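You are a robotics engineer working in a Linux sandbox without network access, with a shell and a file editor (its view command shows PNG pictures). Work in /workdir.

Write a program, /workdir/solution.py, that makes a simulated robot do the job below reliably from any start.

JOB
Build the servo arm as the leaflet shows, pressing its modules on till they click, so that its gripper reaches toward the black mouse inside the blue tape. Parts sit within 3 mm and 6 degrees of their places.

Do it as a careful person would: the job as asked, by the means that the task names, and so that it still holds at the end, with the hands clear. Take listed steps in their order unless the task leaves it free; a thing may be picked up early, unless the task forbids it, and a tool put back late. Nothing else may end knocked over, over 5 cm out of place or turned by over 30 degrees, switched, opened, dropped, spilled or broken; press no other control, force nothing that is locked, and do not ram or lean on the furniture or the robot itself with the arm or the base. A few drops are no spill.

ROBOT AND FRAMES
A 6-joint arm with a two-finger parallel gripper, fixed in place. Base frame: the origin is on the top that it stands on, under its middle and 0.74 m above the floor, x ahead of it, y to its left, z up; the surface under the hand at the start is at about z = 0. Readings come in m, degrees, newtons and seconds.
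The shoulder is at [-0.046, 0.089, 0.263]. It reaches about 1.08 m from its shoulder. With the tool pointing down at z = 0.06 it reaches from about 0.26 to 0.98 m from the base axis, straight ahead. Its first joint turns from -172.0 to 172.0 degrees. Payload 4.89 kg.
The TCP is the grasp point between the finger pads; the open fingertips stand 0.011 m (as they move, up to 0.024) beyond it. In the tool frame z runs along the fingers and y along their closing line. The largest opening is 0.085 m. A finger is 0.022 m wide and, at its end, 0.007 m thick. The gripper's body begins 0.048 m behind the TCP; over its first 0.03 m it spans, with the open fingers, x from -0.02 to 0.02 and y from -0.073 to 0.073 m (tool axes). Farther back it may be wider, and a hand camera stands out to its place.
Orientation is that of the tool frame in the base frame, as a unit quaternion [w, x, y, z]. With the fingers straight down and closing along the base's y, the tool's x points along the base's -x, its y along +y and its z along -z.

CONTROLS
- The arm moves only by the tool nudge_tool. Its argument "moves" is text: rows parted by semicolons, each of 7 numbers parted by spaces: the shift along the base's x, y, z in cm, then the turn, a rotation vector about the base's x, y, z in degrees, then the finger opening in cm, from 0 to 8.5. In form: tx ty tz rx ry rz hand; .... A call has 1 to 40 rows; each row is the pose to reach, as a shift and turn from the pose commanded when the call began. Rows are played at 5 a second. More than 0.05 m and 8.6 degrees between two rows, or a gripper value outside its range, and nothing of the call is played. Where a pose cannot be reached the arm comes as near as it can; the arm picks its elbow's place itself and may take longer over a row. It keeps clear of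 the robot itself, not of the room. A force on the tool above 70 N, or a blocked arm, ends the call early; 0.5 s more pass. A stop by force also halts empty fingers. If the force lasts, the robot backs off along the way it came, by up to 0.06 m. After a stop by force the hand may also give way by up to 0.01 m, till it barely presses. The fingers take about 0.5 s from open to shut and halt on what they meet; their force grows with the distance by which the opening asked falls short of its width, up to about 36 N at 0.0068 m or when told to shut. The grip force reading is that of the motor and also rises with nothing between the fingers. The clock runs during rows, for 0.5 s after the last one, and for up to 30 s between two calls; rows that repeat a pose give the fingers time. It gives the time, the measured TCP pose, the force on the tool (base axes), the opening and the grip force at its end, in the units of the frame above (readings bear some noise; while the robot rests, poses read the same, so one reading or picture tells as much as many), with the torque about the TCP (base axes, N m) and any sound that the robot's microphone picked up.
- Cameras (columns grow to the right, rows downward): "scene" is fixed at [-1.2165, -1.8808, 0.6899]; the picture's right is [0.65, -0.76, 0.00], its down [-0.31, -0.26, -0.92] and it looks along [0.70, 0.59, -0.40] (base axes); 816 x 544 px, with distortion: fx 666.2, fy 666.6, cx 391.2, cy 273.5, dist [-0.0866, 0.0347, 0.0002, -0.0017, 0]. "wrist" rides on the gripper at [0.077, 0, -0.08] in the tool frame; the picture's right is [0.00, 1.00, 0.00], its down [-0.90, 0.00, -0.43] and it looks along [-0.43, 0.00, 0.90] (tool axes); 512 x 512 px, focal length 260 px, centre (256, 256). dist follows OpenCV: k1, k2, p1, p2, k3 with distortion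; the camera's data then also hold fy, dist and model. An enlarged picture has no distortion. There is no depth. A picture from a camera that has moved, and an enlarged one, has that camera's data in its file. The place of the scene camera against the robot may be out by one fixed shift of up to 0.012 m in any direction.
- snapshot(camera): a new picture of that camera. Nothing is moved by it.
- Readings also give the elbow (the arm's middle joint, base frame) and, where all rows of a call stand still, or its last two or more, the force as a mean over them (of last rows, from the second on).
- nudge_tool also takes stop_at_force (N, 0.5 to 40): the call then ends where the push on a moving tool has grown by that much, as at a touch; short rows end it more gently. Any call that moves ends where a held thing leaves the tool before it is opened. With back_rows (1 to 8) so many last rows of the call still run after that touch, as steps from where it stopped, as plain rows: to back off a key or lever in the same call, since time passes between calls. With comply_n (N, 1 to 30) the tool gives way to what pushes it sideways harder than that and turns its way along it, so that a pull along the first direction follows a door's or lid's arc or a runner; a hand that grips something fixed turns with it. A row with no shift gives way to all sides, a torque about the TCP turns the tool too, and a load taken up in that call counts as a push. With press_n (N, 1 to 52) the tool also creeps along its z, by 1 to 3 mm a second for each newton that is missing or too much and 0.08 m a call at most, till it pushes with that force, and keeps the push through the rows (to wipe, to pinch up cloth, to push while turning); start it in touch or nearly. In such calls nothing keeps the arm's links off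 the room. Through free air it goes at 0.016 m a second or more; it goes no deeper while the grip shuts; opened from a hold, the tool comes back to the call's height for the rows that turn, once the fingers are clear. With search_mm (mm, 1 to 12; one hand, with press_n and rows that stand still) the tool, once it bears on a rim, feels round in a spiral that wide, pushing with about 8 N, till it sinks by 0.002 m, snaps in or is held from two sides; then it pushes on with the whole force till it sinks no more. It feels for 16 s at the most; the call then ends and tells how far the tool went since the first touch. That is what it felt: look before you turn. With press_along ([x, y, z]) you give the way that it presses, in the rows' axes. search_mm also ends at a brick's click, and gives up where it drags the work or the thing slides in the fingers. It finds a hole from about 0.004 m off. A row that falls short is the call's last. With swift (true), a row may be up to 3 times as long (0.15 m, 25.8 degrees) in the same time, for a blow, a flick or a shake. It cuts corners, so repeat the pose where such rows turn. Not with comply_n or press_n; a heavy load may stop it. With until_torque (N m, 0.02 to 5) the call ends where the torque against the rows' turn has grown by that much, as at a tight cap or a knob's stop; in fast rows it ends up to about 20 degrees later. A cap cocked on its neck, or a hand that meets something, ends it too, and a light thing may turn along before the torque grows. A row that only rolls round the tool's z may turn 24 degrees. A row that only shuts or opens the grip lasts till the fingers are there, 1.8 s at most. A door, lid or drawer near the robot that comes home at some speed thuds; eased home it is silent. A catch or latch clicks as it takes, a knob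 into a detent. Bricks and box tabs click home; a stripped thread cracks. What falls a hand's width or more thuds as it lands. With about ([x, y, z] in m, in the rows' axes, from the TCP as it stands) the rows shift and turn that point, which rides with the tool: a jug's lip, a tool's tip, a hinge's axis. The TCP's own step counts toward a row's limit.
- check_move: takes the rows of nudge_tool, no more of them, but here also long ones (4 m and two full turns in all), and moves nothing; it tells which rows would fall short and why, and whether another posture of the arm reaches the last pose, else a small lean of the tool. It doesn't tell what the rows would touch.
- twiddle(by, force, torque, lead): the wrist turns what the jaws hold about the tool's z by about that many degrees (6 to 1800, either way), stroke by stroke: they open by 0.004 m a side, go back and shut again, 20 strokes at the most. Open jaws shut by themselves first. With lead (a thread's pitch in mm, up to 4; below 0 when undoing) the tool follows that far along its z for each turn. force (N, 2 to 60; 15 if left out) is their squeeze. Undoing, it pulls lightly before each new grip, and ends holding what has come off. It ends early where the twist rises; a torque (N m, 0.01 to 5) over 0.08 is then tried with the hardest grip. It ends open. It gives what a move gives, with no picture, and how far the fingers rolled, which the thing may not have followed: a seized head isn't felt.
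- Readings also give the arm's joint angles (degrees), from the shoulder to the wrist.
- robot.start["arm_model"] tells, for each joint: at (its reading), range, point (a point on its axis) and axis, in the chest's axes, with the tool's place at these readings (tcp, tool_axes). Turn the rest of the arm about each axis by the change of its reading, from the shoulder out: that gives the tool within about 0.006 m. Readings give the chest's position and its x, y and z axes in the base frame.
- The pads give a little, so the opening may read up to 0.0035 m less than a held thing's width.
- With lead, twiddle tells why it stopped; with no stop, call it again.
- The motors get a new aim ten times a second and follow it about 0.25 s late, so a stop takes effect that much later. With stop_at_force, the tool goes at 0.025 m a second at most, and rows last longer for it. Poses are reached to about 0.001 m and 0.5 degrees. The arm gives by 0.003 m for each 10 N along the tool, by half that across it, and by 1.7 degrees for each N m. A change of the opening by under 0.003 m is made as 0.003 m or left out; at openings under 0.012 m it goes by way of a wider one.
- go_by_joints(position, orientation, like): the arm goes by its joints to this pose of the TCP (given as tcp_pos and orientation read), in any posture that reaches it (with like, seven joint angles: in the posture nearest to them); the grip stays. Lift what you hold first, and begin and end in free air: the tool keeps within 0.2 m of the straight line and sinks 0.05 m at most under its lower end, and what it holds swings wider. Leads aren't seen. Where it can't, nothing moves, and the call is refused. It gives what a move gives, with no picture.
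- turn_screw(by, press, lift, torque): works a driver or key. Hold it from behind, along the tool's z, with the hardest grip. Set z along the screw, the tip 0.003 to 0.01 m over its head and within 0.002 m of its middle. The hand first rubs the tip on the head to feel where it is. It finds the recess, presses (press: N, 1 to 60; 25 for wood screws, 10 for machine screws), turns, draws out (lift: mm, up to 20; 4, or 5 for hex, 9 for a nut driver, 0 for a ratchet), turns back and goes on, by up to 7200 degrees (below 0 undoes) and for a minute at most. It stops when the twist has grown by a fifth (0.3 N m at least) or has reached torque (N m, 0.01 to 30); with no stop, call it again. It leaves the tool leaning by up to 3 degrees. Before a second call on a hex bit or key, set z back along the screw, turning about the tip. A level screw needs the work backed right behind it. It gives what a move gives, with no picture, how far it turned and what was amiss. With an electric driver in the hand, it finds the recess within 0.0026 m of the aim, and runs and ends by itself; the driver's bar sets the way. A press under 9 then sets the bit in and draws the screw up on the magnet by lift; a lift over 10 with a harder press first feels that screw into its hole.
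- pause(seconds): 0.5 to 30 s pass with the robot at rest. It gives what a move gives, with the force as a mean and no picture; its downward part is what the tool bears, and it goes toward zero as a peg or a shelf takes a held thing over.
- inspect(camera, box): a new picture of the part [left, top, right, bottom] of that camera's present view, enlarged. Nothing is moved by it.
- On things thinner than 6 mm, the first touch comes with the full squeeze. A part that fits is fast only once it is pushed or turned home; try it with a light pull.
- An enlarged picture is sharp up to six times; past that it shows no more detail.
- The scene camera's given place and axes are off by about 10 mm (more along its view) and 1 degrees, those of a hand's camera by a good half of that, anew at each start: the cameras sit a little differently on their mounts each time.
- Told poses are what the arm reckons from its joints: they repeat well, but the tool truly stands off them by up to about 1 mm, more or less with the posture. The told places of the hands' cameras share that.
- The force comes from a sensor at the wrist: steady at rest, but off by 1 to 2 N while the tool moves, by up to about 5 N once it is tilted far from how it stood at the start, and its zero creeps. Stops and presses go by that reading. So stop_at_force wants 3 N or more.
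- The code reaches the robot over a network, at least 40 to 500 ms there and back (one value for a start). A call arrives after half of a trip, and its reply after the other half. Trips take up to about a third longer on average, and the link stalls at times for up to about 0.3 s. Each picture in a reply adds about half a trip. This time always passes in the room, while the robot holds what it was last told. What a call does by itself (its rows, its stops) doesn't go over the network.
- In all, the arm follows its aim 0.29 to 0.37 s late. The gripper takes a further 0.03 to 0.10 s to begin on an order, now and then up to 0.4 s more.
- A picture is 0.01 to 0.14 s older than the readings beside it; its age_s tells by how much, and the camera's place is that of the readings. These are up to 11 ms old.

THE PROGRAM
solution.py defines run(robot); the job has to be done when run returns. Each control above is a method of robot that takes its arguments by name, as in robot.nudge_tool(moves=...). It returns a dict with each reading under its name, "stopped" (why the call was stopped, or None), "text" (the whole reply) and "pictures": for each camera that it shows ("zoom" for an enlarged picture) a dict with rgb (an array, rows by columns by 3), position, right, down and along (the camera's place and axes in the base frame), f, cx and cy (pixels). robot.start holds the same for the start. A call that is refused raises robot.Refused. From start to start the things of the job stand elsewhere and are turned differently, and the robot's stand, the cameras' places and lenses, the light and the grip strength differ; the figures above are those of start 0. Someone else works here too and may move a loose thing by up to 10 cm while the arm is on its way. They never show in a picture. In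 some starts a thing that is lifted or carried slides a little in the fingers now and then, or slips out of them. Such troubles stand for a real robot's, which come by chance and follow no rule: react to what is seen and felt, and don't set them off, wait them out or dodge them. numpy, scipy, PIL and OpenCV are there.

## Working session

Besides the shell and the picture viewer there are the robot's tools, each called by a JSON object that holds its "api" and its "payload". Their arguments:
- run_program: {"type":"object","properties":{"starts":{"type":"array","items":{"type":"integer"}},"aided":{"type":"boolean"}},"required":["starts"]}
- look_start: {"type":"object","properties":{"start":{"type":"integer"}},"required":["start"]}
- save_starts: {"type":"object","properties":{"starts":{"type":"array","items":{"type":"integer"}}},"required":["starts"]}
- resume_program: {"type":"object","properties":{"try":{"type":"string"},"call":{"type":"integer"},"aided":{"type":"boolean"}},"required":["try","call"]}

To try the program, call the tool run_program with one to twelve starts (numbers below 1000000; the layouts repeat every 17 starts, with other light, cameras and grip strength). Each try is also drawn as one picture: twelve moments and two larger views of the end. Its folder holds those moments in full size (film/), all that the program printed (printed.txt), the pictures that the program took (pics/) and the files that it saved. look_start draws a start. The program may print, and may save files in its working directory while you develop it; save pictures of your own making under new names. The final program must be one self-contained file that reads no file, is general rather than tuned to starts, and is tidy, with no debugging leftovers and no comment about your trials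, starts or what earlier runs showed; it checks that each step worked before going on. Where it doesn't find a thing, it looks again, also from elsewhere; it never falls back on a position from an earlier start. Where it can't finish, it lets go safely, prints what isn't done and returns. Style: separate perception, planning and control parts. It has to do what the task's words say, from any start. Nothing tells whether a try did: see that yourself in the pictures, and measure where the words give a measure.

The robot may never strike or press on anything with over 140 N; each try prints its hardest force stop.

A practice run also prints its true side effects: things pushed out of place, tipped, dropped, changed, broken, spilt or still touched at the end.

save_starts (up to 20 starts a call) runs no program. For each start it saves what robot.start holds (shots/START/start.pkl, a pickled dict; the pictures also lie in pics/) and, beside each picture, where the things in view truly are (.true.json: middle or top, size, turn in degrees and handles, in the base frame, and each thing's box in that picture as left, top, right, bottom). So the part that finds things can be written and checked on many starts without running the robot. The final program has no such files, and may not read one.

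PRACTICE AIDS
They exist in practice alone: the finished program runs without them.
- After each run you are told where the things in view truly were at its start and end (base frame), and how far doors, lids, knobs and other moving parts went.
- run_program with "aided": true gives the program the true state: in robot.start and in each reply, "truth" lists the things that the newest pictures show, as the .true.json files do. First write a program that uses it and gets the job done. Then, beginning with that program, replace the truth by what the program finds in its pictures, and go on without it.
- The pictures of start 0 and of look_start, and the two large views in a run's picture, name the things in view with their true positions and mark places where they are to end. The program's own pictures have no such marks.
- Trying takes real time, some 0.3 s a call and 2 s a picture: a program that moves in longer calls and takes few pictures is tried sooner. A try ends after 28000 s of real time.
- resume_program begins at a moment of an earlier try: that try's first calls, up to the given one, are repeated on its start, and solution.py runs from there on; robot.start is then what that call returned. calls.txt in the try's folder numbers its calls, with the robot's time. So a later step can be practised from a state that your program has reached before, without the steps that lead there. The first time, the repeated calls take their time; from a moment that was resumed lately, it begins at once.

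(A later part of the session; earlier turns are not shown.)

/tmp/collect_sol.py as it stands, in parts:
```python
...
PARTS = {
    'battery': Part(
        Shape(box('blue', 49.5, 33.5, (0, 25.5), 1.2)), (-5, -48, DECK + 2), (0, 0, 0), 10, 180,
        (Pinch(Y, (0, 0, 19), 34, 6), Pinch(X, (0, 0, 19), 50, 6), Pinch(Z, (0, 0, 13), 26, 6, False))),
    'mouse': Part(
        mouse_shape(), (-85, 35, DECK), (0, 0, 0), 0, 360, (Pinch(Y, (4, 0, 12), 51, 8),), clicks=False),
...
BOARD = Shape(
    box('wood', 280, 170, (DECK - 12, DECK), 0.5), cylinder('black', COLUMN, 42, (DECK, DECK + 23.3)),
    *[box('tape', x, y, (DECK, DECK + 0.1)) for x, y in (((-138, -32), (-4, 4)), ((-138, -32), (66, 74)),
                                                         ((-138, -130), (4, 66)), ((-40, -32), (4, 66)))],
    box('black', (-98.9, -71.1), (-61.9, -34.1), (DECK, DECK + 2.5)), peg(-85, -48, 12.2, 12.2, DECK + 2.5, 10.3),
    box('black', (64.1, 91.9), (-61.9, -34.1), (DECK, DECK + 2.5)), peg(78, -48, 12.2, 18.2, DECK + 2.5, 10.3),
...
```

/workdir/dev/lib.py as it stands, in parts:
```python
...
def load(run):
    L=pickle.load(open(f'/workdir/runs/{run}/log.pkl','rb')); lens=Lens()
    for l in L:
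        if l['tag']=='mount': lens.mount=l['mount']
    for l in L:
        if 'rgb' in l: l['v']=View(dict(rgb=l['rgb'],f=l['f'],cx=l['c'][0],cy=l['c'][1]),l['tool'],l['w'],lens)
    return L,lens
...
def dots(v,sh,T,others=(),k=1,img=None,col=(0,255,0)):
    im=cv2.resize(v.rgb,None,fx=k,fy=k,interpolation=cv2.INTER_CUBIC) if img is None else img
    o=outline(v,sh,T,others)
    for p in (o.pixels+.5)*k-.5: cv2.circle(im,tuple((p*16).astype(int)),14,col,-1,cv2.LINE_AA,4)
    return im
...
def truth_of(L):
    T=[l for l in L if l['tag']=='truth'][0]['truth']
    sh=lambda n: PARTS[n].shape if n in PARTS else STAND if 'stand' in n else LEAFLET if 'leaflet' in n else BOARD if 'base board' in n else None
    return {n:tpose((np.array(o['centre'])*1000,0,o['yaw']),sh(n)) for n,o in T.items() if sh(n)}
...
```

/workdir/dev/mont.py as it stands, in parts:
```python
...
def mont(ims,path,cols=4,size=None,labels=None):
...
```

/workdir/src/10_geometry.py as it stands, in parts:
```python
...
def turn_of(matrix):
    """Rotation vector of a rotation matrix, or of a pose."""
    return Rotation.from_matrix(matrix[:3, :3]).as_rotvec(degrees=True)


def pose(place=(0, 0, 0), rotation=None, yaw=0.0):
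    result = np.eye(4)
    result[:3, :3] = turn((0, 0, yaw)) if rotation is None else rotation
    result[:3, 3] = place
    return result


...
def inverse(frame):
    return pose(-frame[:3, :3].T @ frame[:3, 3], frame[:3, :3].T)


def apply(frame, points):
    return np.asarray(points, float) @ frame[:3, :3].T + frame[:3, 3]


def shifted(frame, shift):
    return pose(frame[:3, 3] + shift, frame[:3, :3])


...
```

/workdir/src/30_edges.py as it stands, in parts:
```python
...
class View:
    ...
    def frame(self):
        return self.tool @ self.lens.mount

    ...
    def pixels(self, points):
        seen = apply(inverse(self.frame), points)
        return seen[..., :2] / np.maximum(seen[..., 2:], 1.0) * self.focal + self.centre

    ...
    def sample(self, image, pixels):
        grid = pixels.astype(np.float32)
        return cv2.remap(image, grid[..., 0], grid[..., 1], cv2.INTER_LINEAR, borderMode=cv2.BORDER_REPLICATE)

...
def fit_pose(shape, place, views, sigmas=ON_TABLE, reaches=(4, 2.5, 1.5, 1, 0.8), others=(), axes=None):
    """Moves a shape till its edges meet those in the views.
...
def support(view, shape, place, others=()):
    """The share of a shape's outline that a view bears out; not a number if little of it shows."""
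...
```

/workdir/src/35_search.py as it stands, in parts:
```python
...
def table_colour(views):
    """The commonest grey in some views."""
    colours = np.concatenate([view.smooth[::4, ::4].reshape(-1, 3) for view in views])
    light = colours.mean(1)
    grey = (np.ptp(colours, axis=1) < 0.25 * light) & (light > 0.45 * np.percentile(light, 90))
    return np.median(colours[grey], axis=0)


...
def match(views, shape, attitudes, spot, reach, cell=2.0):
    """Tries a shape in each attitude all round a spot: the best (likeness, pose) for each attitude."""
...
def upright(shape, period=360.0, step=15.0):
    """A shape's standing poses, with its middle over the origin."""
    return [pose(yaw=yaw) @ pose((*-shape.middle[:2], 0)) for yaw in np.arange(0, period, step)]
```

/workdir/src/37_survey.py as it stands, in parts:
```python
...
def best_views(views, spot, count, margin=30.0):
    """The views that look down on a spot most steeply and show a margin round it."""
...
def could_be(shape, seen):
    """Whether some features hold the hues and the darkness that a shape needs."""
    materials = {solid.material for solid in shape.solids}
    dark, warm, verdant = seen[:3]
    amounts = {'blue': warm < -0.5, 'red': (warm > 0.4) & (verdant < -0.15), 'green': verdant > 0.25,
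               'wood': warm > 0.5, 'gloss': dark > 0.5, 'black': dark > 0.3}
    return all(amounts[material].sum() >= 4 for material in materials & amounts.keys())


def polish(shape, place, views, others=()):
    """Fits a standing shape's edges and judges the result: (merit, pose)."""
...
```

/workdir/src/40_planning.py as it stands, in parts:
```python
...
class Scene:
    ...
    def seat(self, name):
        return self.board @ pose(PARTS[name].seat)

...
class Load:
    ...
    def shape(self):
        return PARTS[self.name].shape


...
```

View /workdir/start0/pics/000_scene.png

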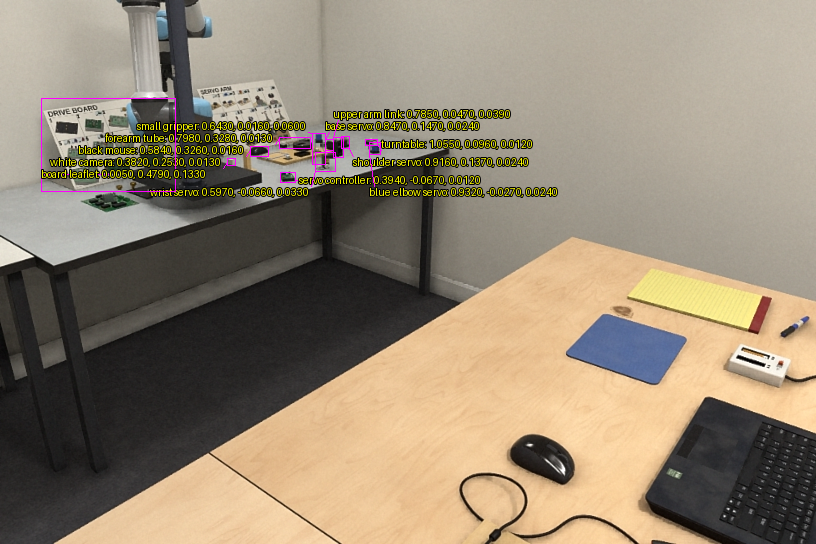

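View /workdir/pics/a.png

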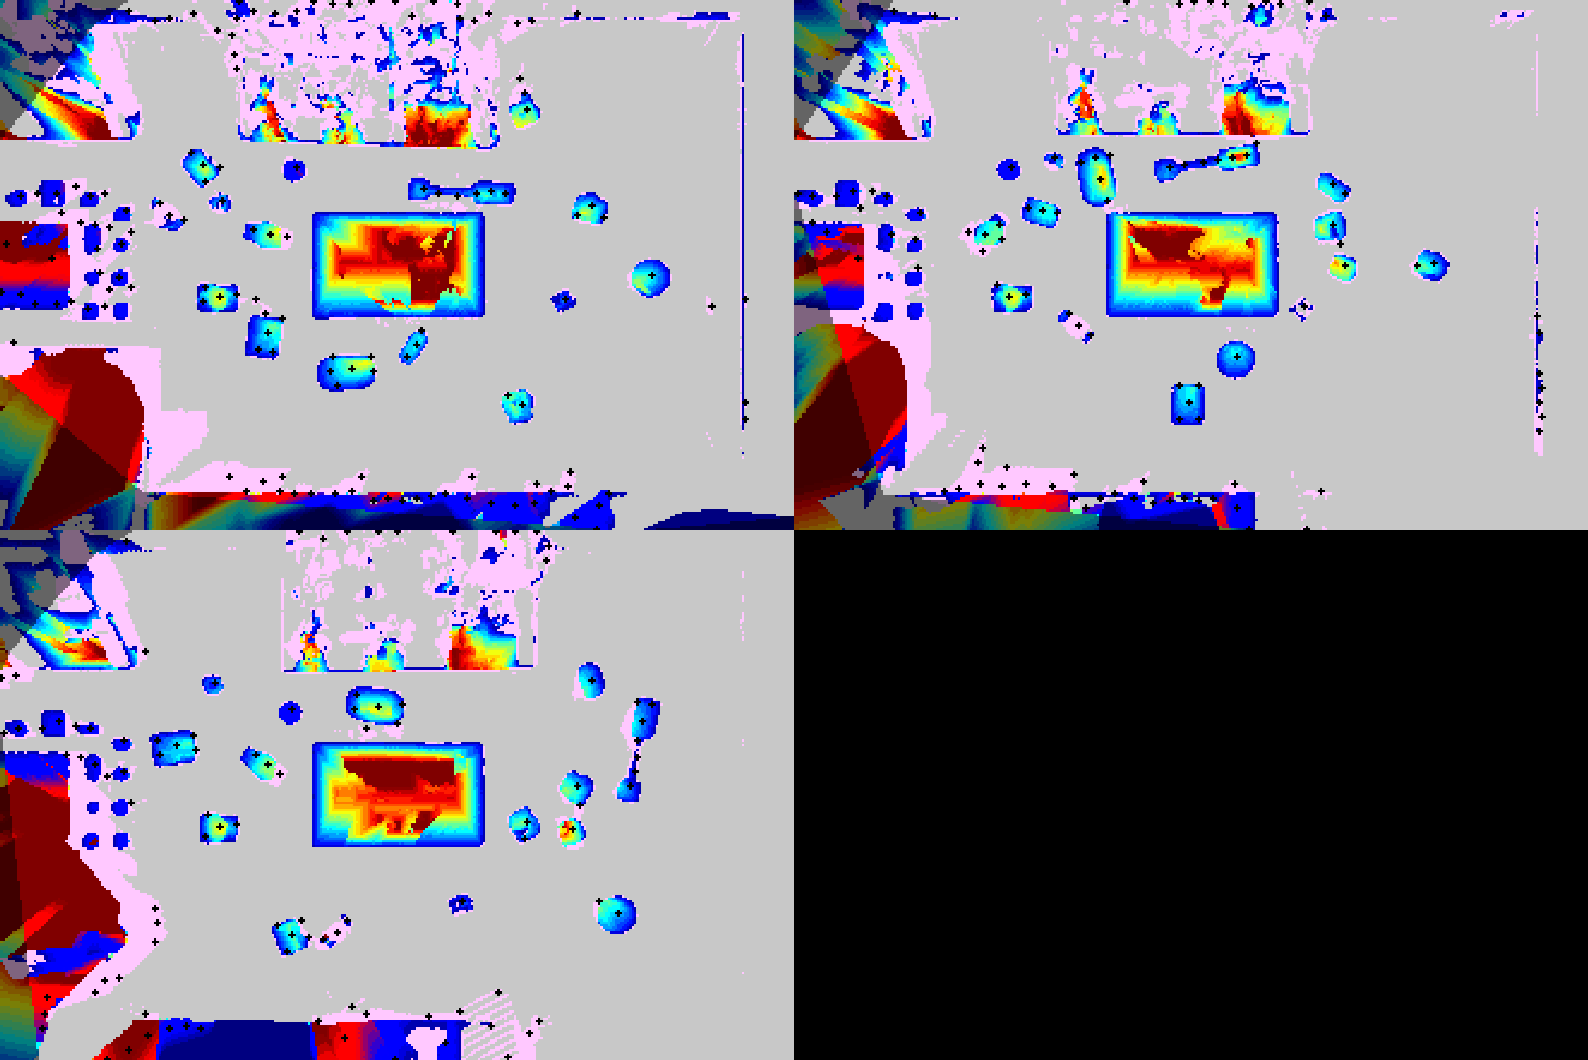

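```bash
cd /workdir && cat dev/mont.py && cat > dev/t7.py <<'E'
exec(open('/workdir/dev/lib.py').read())
ims=[]
n=sys.argv[1]
for r in sys.argv[2:]:
    L,lens=load(r); TR=truth_of(L)
    V=[l['v'] for l in L if l['tag']=='survey']; W=[l['v'] for l in L if l['tag']=='wide']; lens.table=table_colour(V)
    T=TR[n]; sh=PARTS[n].shape; spot=apply(T,sh.middle)*[1,1,0]
    print(r,lens.table,polish(sh,T,V+W)[0], max(match(best_views(V+W,spot,2),sh,upright(sh,PARTS[n].period),spot,20),key=first)[0])
    for v in best_views(V+W,spot,3):
        c=v.pixels(apply(T,sh.middle)); h=int(v.focal/np.linalg.norm(v.frame[:3,3]-spot)*(sh.radius+10)); k=6
        for im in (cv2.resize(v.rgb,None,fx=k,fy=k,interpolation=cv2.INTER_CUBIC),dots(v,sh,T,k=k)):
            ims.append(cv2.resize(cv2.getRectSubPix(im,(2*h*k,2*h*k),tuple(map(float,(c+.5)*k))),(250,250)))
        print(match([v],sh,[shifted(T,-spot)],spot,0)[0][0],support(v,sh,T), v.sample(v.smooth,c[None,None])/lens.table)
mont(ims,'/workdir/pics/b.png',6)
E
python dev/t7.py 'stop button' 015_start15 016_start1 016_start2
```

```text
import numpy as np, cv2
def mont(ims,path,cols=4,size=None,labels=None):
    if size: ims=[cv2.resize(i,(size,size),interpolation=cv2.INTER_AREA if i.shape[0]>size else cv2.INTER_CUBIC) for i in ims]
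    h=max(i.shape[0] for i in ims); w=max(i.shape[1] for i in ims)
    rows=(len(ims)+cols-1)//cols
    W=np.zeros((rows*h,cols*w,3),np.uint8)
    for k,i in enumerate(ims):
        i=np.ascontiguousarray(i).copy()
        if labels: cv2.putText(i,str(labels[k]),(4,16),0,0.55,(0,0,0),3); cv2.putText(i,str(labels[k]),(4,16),0,0.55,(255,255,0),1)
        W[k//cols*h:k//cols*h+i.shape[0],k%cols*w:k%cols*w+i.shape[1]]=i
    cv2.imwrite(path,W[...,::-1])
def gam(i,g=0.7): return (255*(i/255.)**g).astype(np.uint8)
015_start15 [109.79 114.68 112.41] 0.894585030597239 0.935655951499939
0.9342742562294006 0.8596491228070176 [[[1.3  0.58 0.56]]]
0.9356659054756165 0.7037037037037037 [[[1.29 0.59 0.57]]]
0.9122586250305176 0.5862068965517241 [[[1.16 0.49 0.47]]]
016_start1 [155.65 151.68 145.11] 0.8885594246885948 0.9287872314453125
0.9450715184211731 0.6666666666666666 [[[1.24 0.55 0.54]]]
0.904901385307312 0.2962962962962963 [[[1.11 0.48 0.46]]]
0.9342326521873474 0.5555555555555556 [[[1.02 0.38 0.36]]]
016_start2 [146.   148.09 147.42] 0.8862521276752086 0.9400843977928162
0.9214097857475281 0.2037037037037037 [[[1.2  0.44 0.42]]]
0.954698383808136 0.6792452830188679 [[[1.11 0.44 0.42]]]
0.885732114315033 0.2962962962962963 [[[1.18 0.4  0.38]]]
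```

View /workdir/pics/b.png

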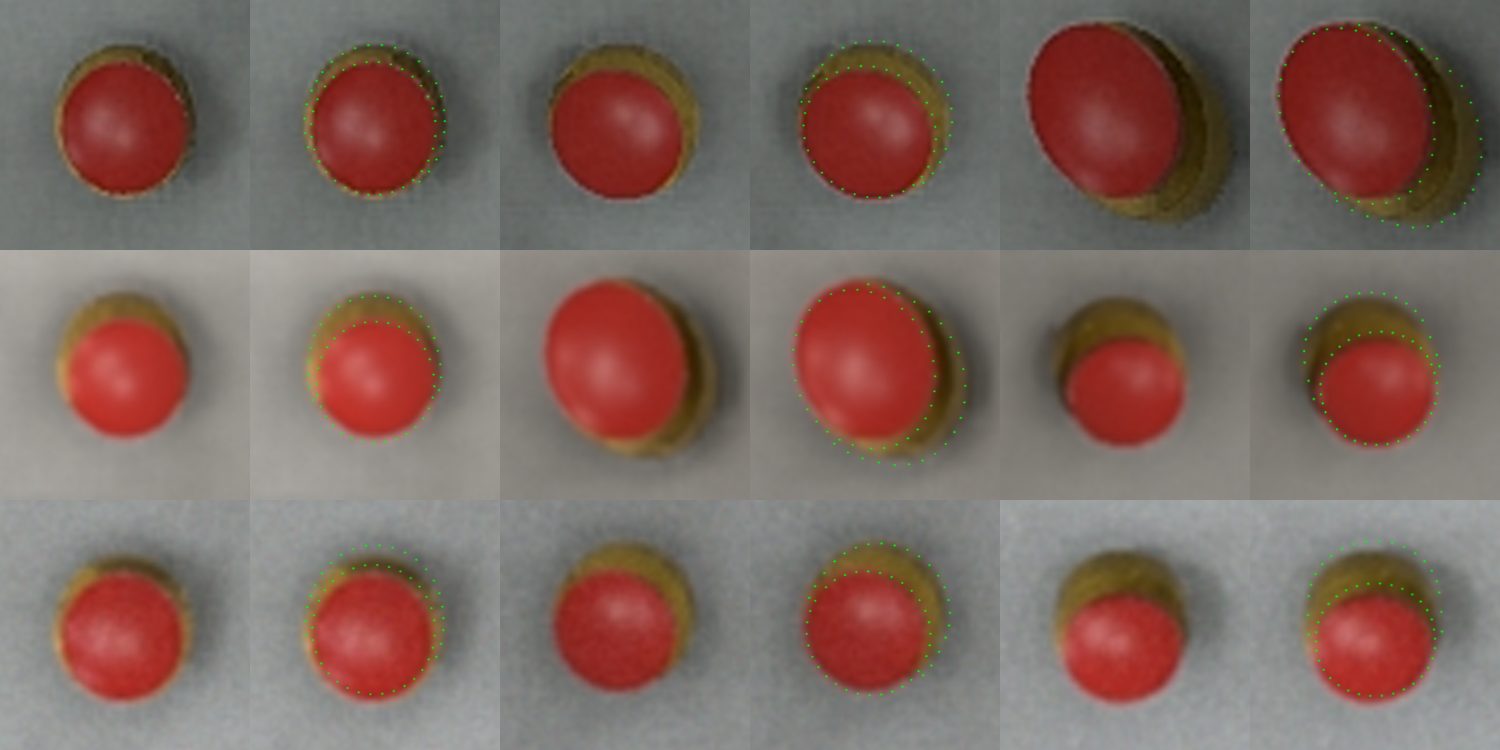

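```bash
cd /workdir && python - <<'E'
s=open('src/37_survey.py').read()
s=s.replace("""    materials = {solid.material for solid in shape.solids}
    dark, warm""","""    materials = {solid.material for solid in shape.solids if solid.material != 'black' or solid is shape.solids[0]}
    dark, warm""")
open('src/37_survey.py','w').write(s)
E
sed -i 's/(250,250)/(400,400)/; s/b.png'"'"',6/b.png'"'"',4/; s/spot,3):/spot,2):/' dev/t7.py; python dev/t7.py 'forearm' 015_start15 016_start1 016_start2
```

```text
015_start15 [109.79 114.68 112.41] 0.8066338339574999 0.7002342939376831
0.7947494983673096 0.6533333333333333 [[[1.91 1.86 1.88]]]
0.8652706742286682 0.8538461538461538 [[[1.45 1.39 1.31]]]
016_start1 [155.65 151.68 145.11] 0.8328022676619404 0.6018913388252258
0.8436697721481323 0.696551724137931 [[[1.31 1.27 1.25]]]
0.8355286121368408 0.6370370370370371 [[[1.25 1.2  1.15]]]
016_start2 [146.   148.09 147.42] 0.8287761646066703 0.805543065071106
0.8729327321052551 0.5 [[[1.1  1.02 0.94]]]
0.8989527225494385 0.6259541984732825 [[[1.08 0.98 0.86]]]
```

View /workdir/pics/b.png

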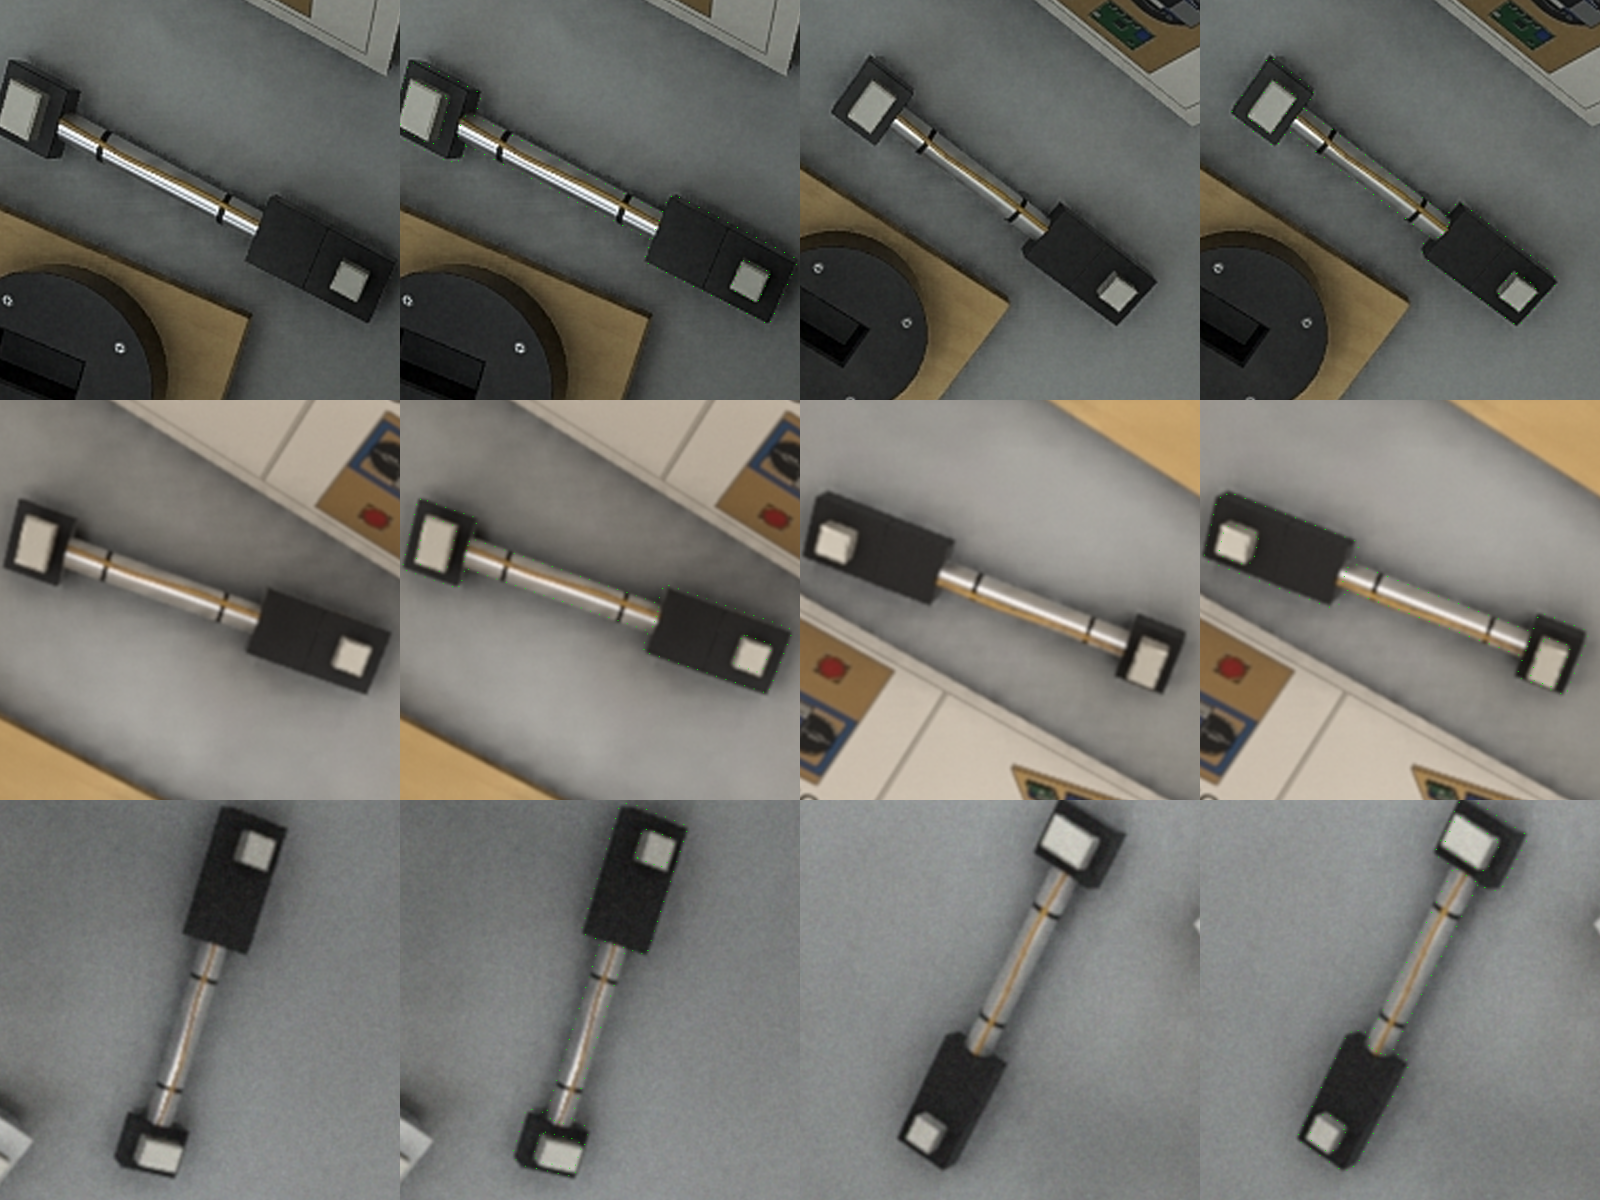

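```bash
cd /workdir && cat > dev/t8.py <<'E'
exec(open('/workdir/dev/lib.py').read())
L,lens=load('009_start10'); B=[l['board'] for l in L if l['tag']=='mount'][0]
built=[(BOARD,B)]; ims=[]
for n in PARTS:
    g=[l for l in L if l.get('name')==n and l['tag']=='grip']
    if not g: continue
    g=g[0]; o=[l for l in L if l.get('name')==n and l['tag']=='over'][0]; sh=PARTS[n].shape
    H=inverse(g['tool'])@g['T']; out=[]
    for l,oth in ((g,()),(o,built)):
        s=fit_pose(sh,l['tool']@H,[l['v']],(3,.15,2,.1,4,.15),(2,1.5,1,.8),oth,l['tool'][:3,:3]); d=inverse(l['tool'])@s.place@inverse(H)
        m=apply(H,PARTS[n].mate); out.append((apply(d,m)-m,turn_of(d)[1].round(2),s.support))
        ims.append(cv2.resize(dots(l['v'],sh,s.place,oth),(400,400)))
    s=None
    print(n,*out[0],'|',*out[1],'| diff',out[1][0]-out[0][0],round(out[1][1]-out[0][1],2))
    built.append((sh,B@pose(np.add(PARTS[n].seat,(0,0,2.2*(PARTS[n].seat[:2]!=(-85,35) and PARTS[n].seat[1]==35))))))
mont(ims[:16],'/workdir/pics/b.png',4)
E
python dev/t8.py; grep -n "heard\|snap" -r runs/009_start10/printed.txt | head -5; sed -n 1,12p runs/009_start10/calls.txt | cut -c1-200
```

```text
battery [-1.23 -0.06  1.24] -0.08 [1.] | [-0.4  -0.02  0.36] 0.17 [1.] | diff [ 0.83  0.04 -0.88] 0.25
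mouse [-0.12  0.08 -0.15] -1.84 [0.85] | [-0.19  0.03 -0.09] -2.05 [0.92] | diff [-0.07 -0.05  0.07] -0.21
stop button [-0.43 -0.06  0.4 ] -0.47 [0.92] | [-0.19 -0.06  0.27] -0.16 [0.98] | diff [ 0.23  0.   -0.12] 0.31
controller [ 0.3  -0.04 -0.31] 1.69 [0.82] | [ 0.35 -0.05 -0.39] 1.72 [0.83] | diff [ 0.05 -0.01 -0.08] 0.03
base servo [-0.17  0.16  0.45] 0.24 [0.82] | [-0.17  0.05  0.43] 0.18 [0.84] | diff [ 0.   -0.11 -0.02] -0.06
turntable [-0.02  0.09 -0.25] 0.64 [0.96] | [-0.12  0.09 -0.1 ] 0.44 [0.99] | diff [-0.1   0.    0.14] -0.2
shoulder servo [0.16 0.01 0.4 ] 0.38 [0.95] | [ 0.57 -0.01  0.15] 0.63 [0.95] | diff [ 0.42 -0.02 -0.24] 0.25
upper arm link [-0.07  0.19  0.06] 0.11 [0.77] | [-0.2   0.2   0.48] 0.41 [0.74] | diff [-0.14  0.01  0.42] 0.3
elbow servo [0.41 0.15 0.12] -0.44 [0.9] | [0.42 0.19 0.08] -0.41 [0.88] | diff [ 0.01  0.04 -0.04] 0.03
counterweight [ 1.6   0.   -1.67] 2.03 [1.] | [ 0.58 -0.   -0.89] 1.06 [0.99] | diff [-1.02 -0.    0.78] -0.97
gripper [-0.18  0.1   0.36] 0.16 [0.85] | [ 0.03  0.07 -0.18] -0.01 [0.88] | diff [ 0.21 -0.03 -0.53] -0.17
camera [-0.27  0.    0.17] 1.07 [0.81] | [ 0.01  0.   -0.33] 0.91 [0.96] | diff [ 0.28  0.   -0.5 ] -0.16
44:    press 20 0.0 t 174.0 [470.  171.6  43.3] F [-4.7, -0.1, 19.3] [-0.08, 0.08, -0.07] w 30.0 37.8 ['heard: snap']
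59:    press 20 0.6 t 207.7 [633.  172.   38.6] F [-5.7, -1.4, 19.7] [0.06, 0.34, 0.01] w 60.0 37.7 ['heard: snap']
74:    press 20 2.4 t 243.1 [619.9 254.4  66.1] F [-8.1, -0.2, 19.8] [0.04, 0.29, 0.03] w 19.9 37.8 ['heard: snap']
90:    press 30 -1.5 t 279.6 [630.5 254.5  72.1] F [-8.0, -2.6, 28.9] [0.0, 0.44, 0.04] w 55.6 37.5 ['heard: snap']
104:    press 20 2.4 t 315.2 [630.  254.2 115.4] F [-3.5, 0.2, 19.1] [0.07, 0.4, 0.01] w 42.0 37.4 ['heard: snap']
1 1.7 s nudge_tool
2 4.2 s nudge_tool
3 4.4 s snapshot
4 7.6 s nudge_tool
5 7.9 s snapshot
6 11.0 s nudge_tool
7 11.3 s snapshot
8 16.3 s nudge_tool
9 16.6 s inspect
10 19.4 s nudge_tool
11 19.6 s inspect
12 23.2 s nudge_tool
```

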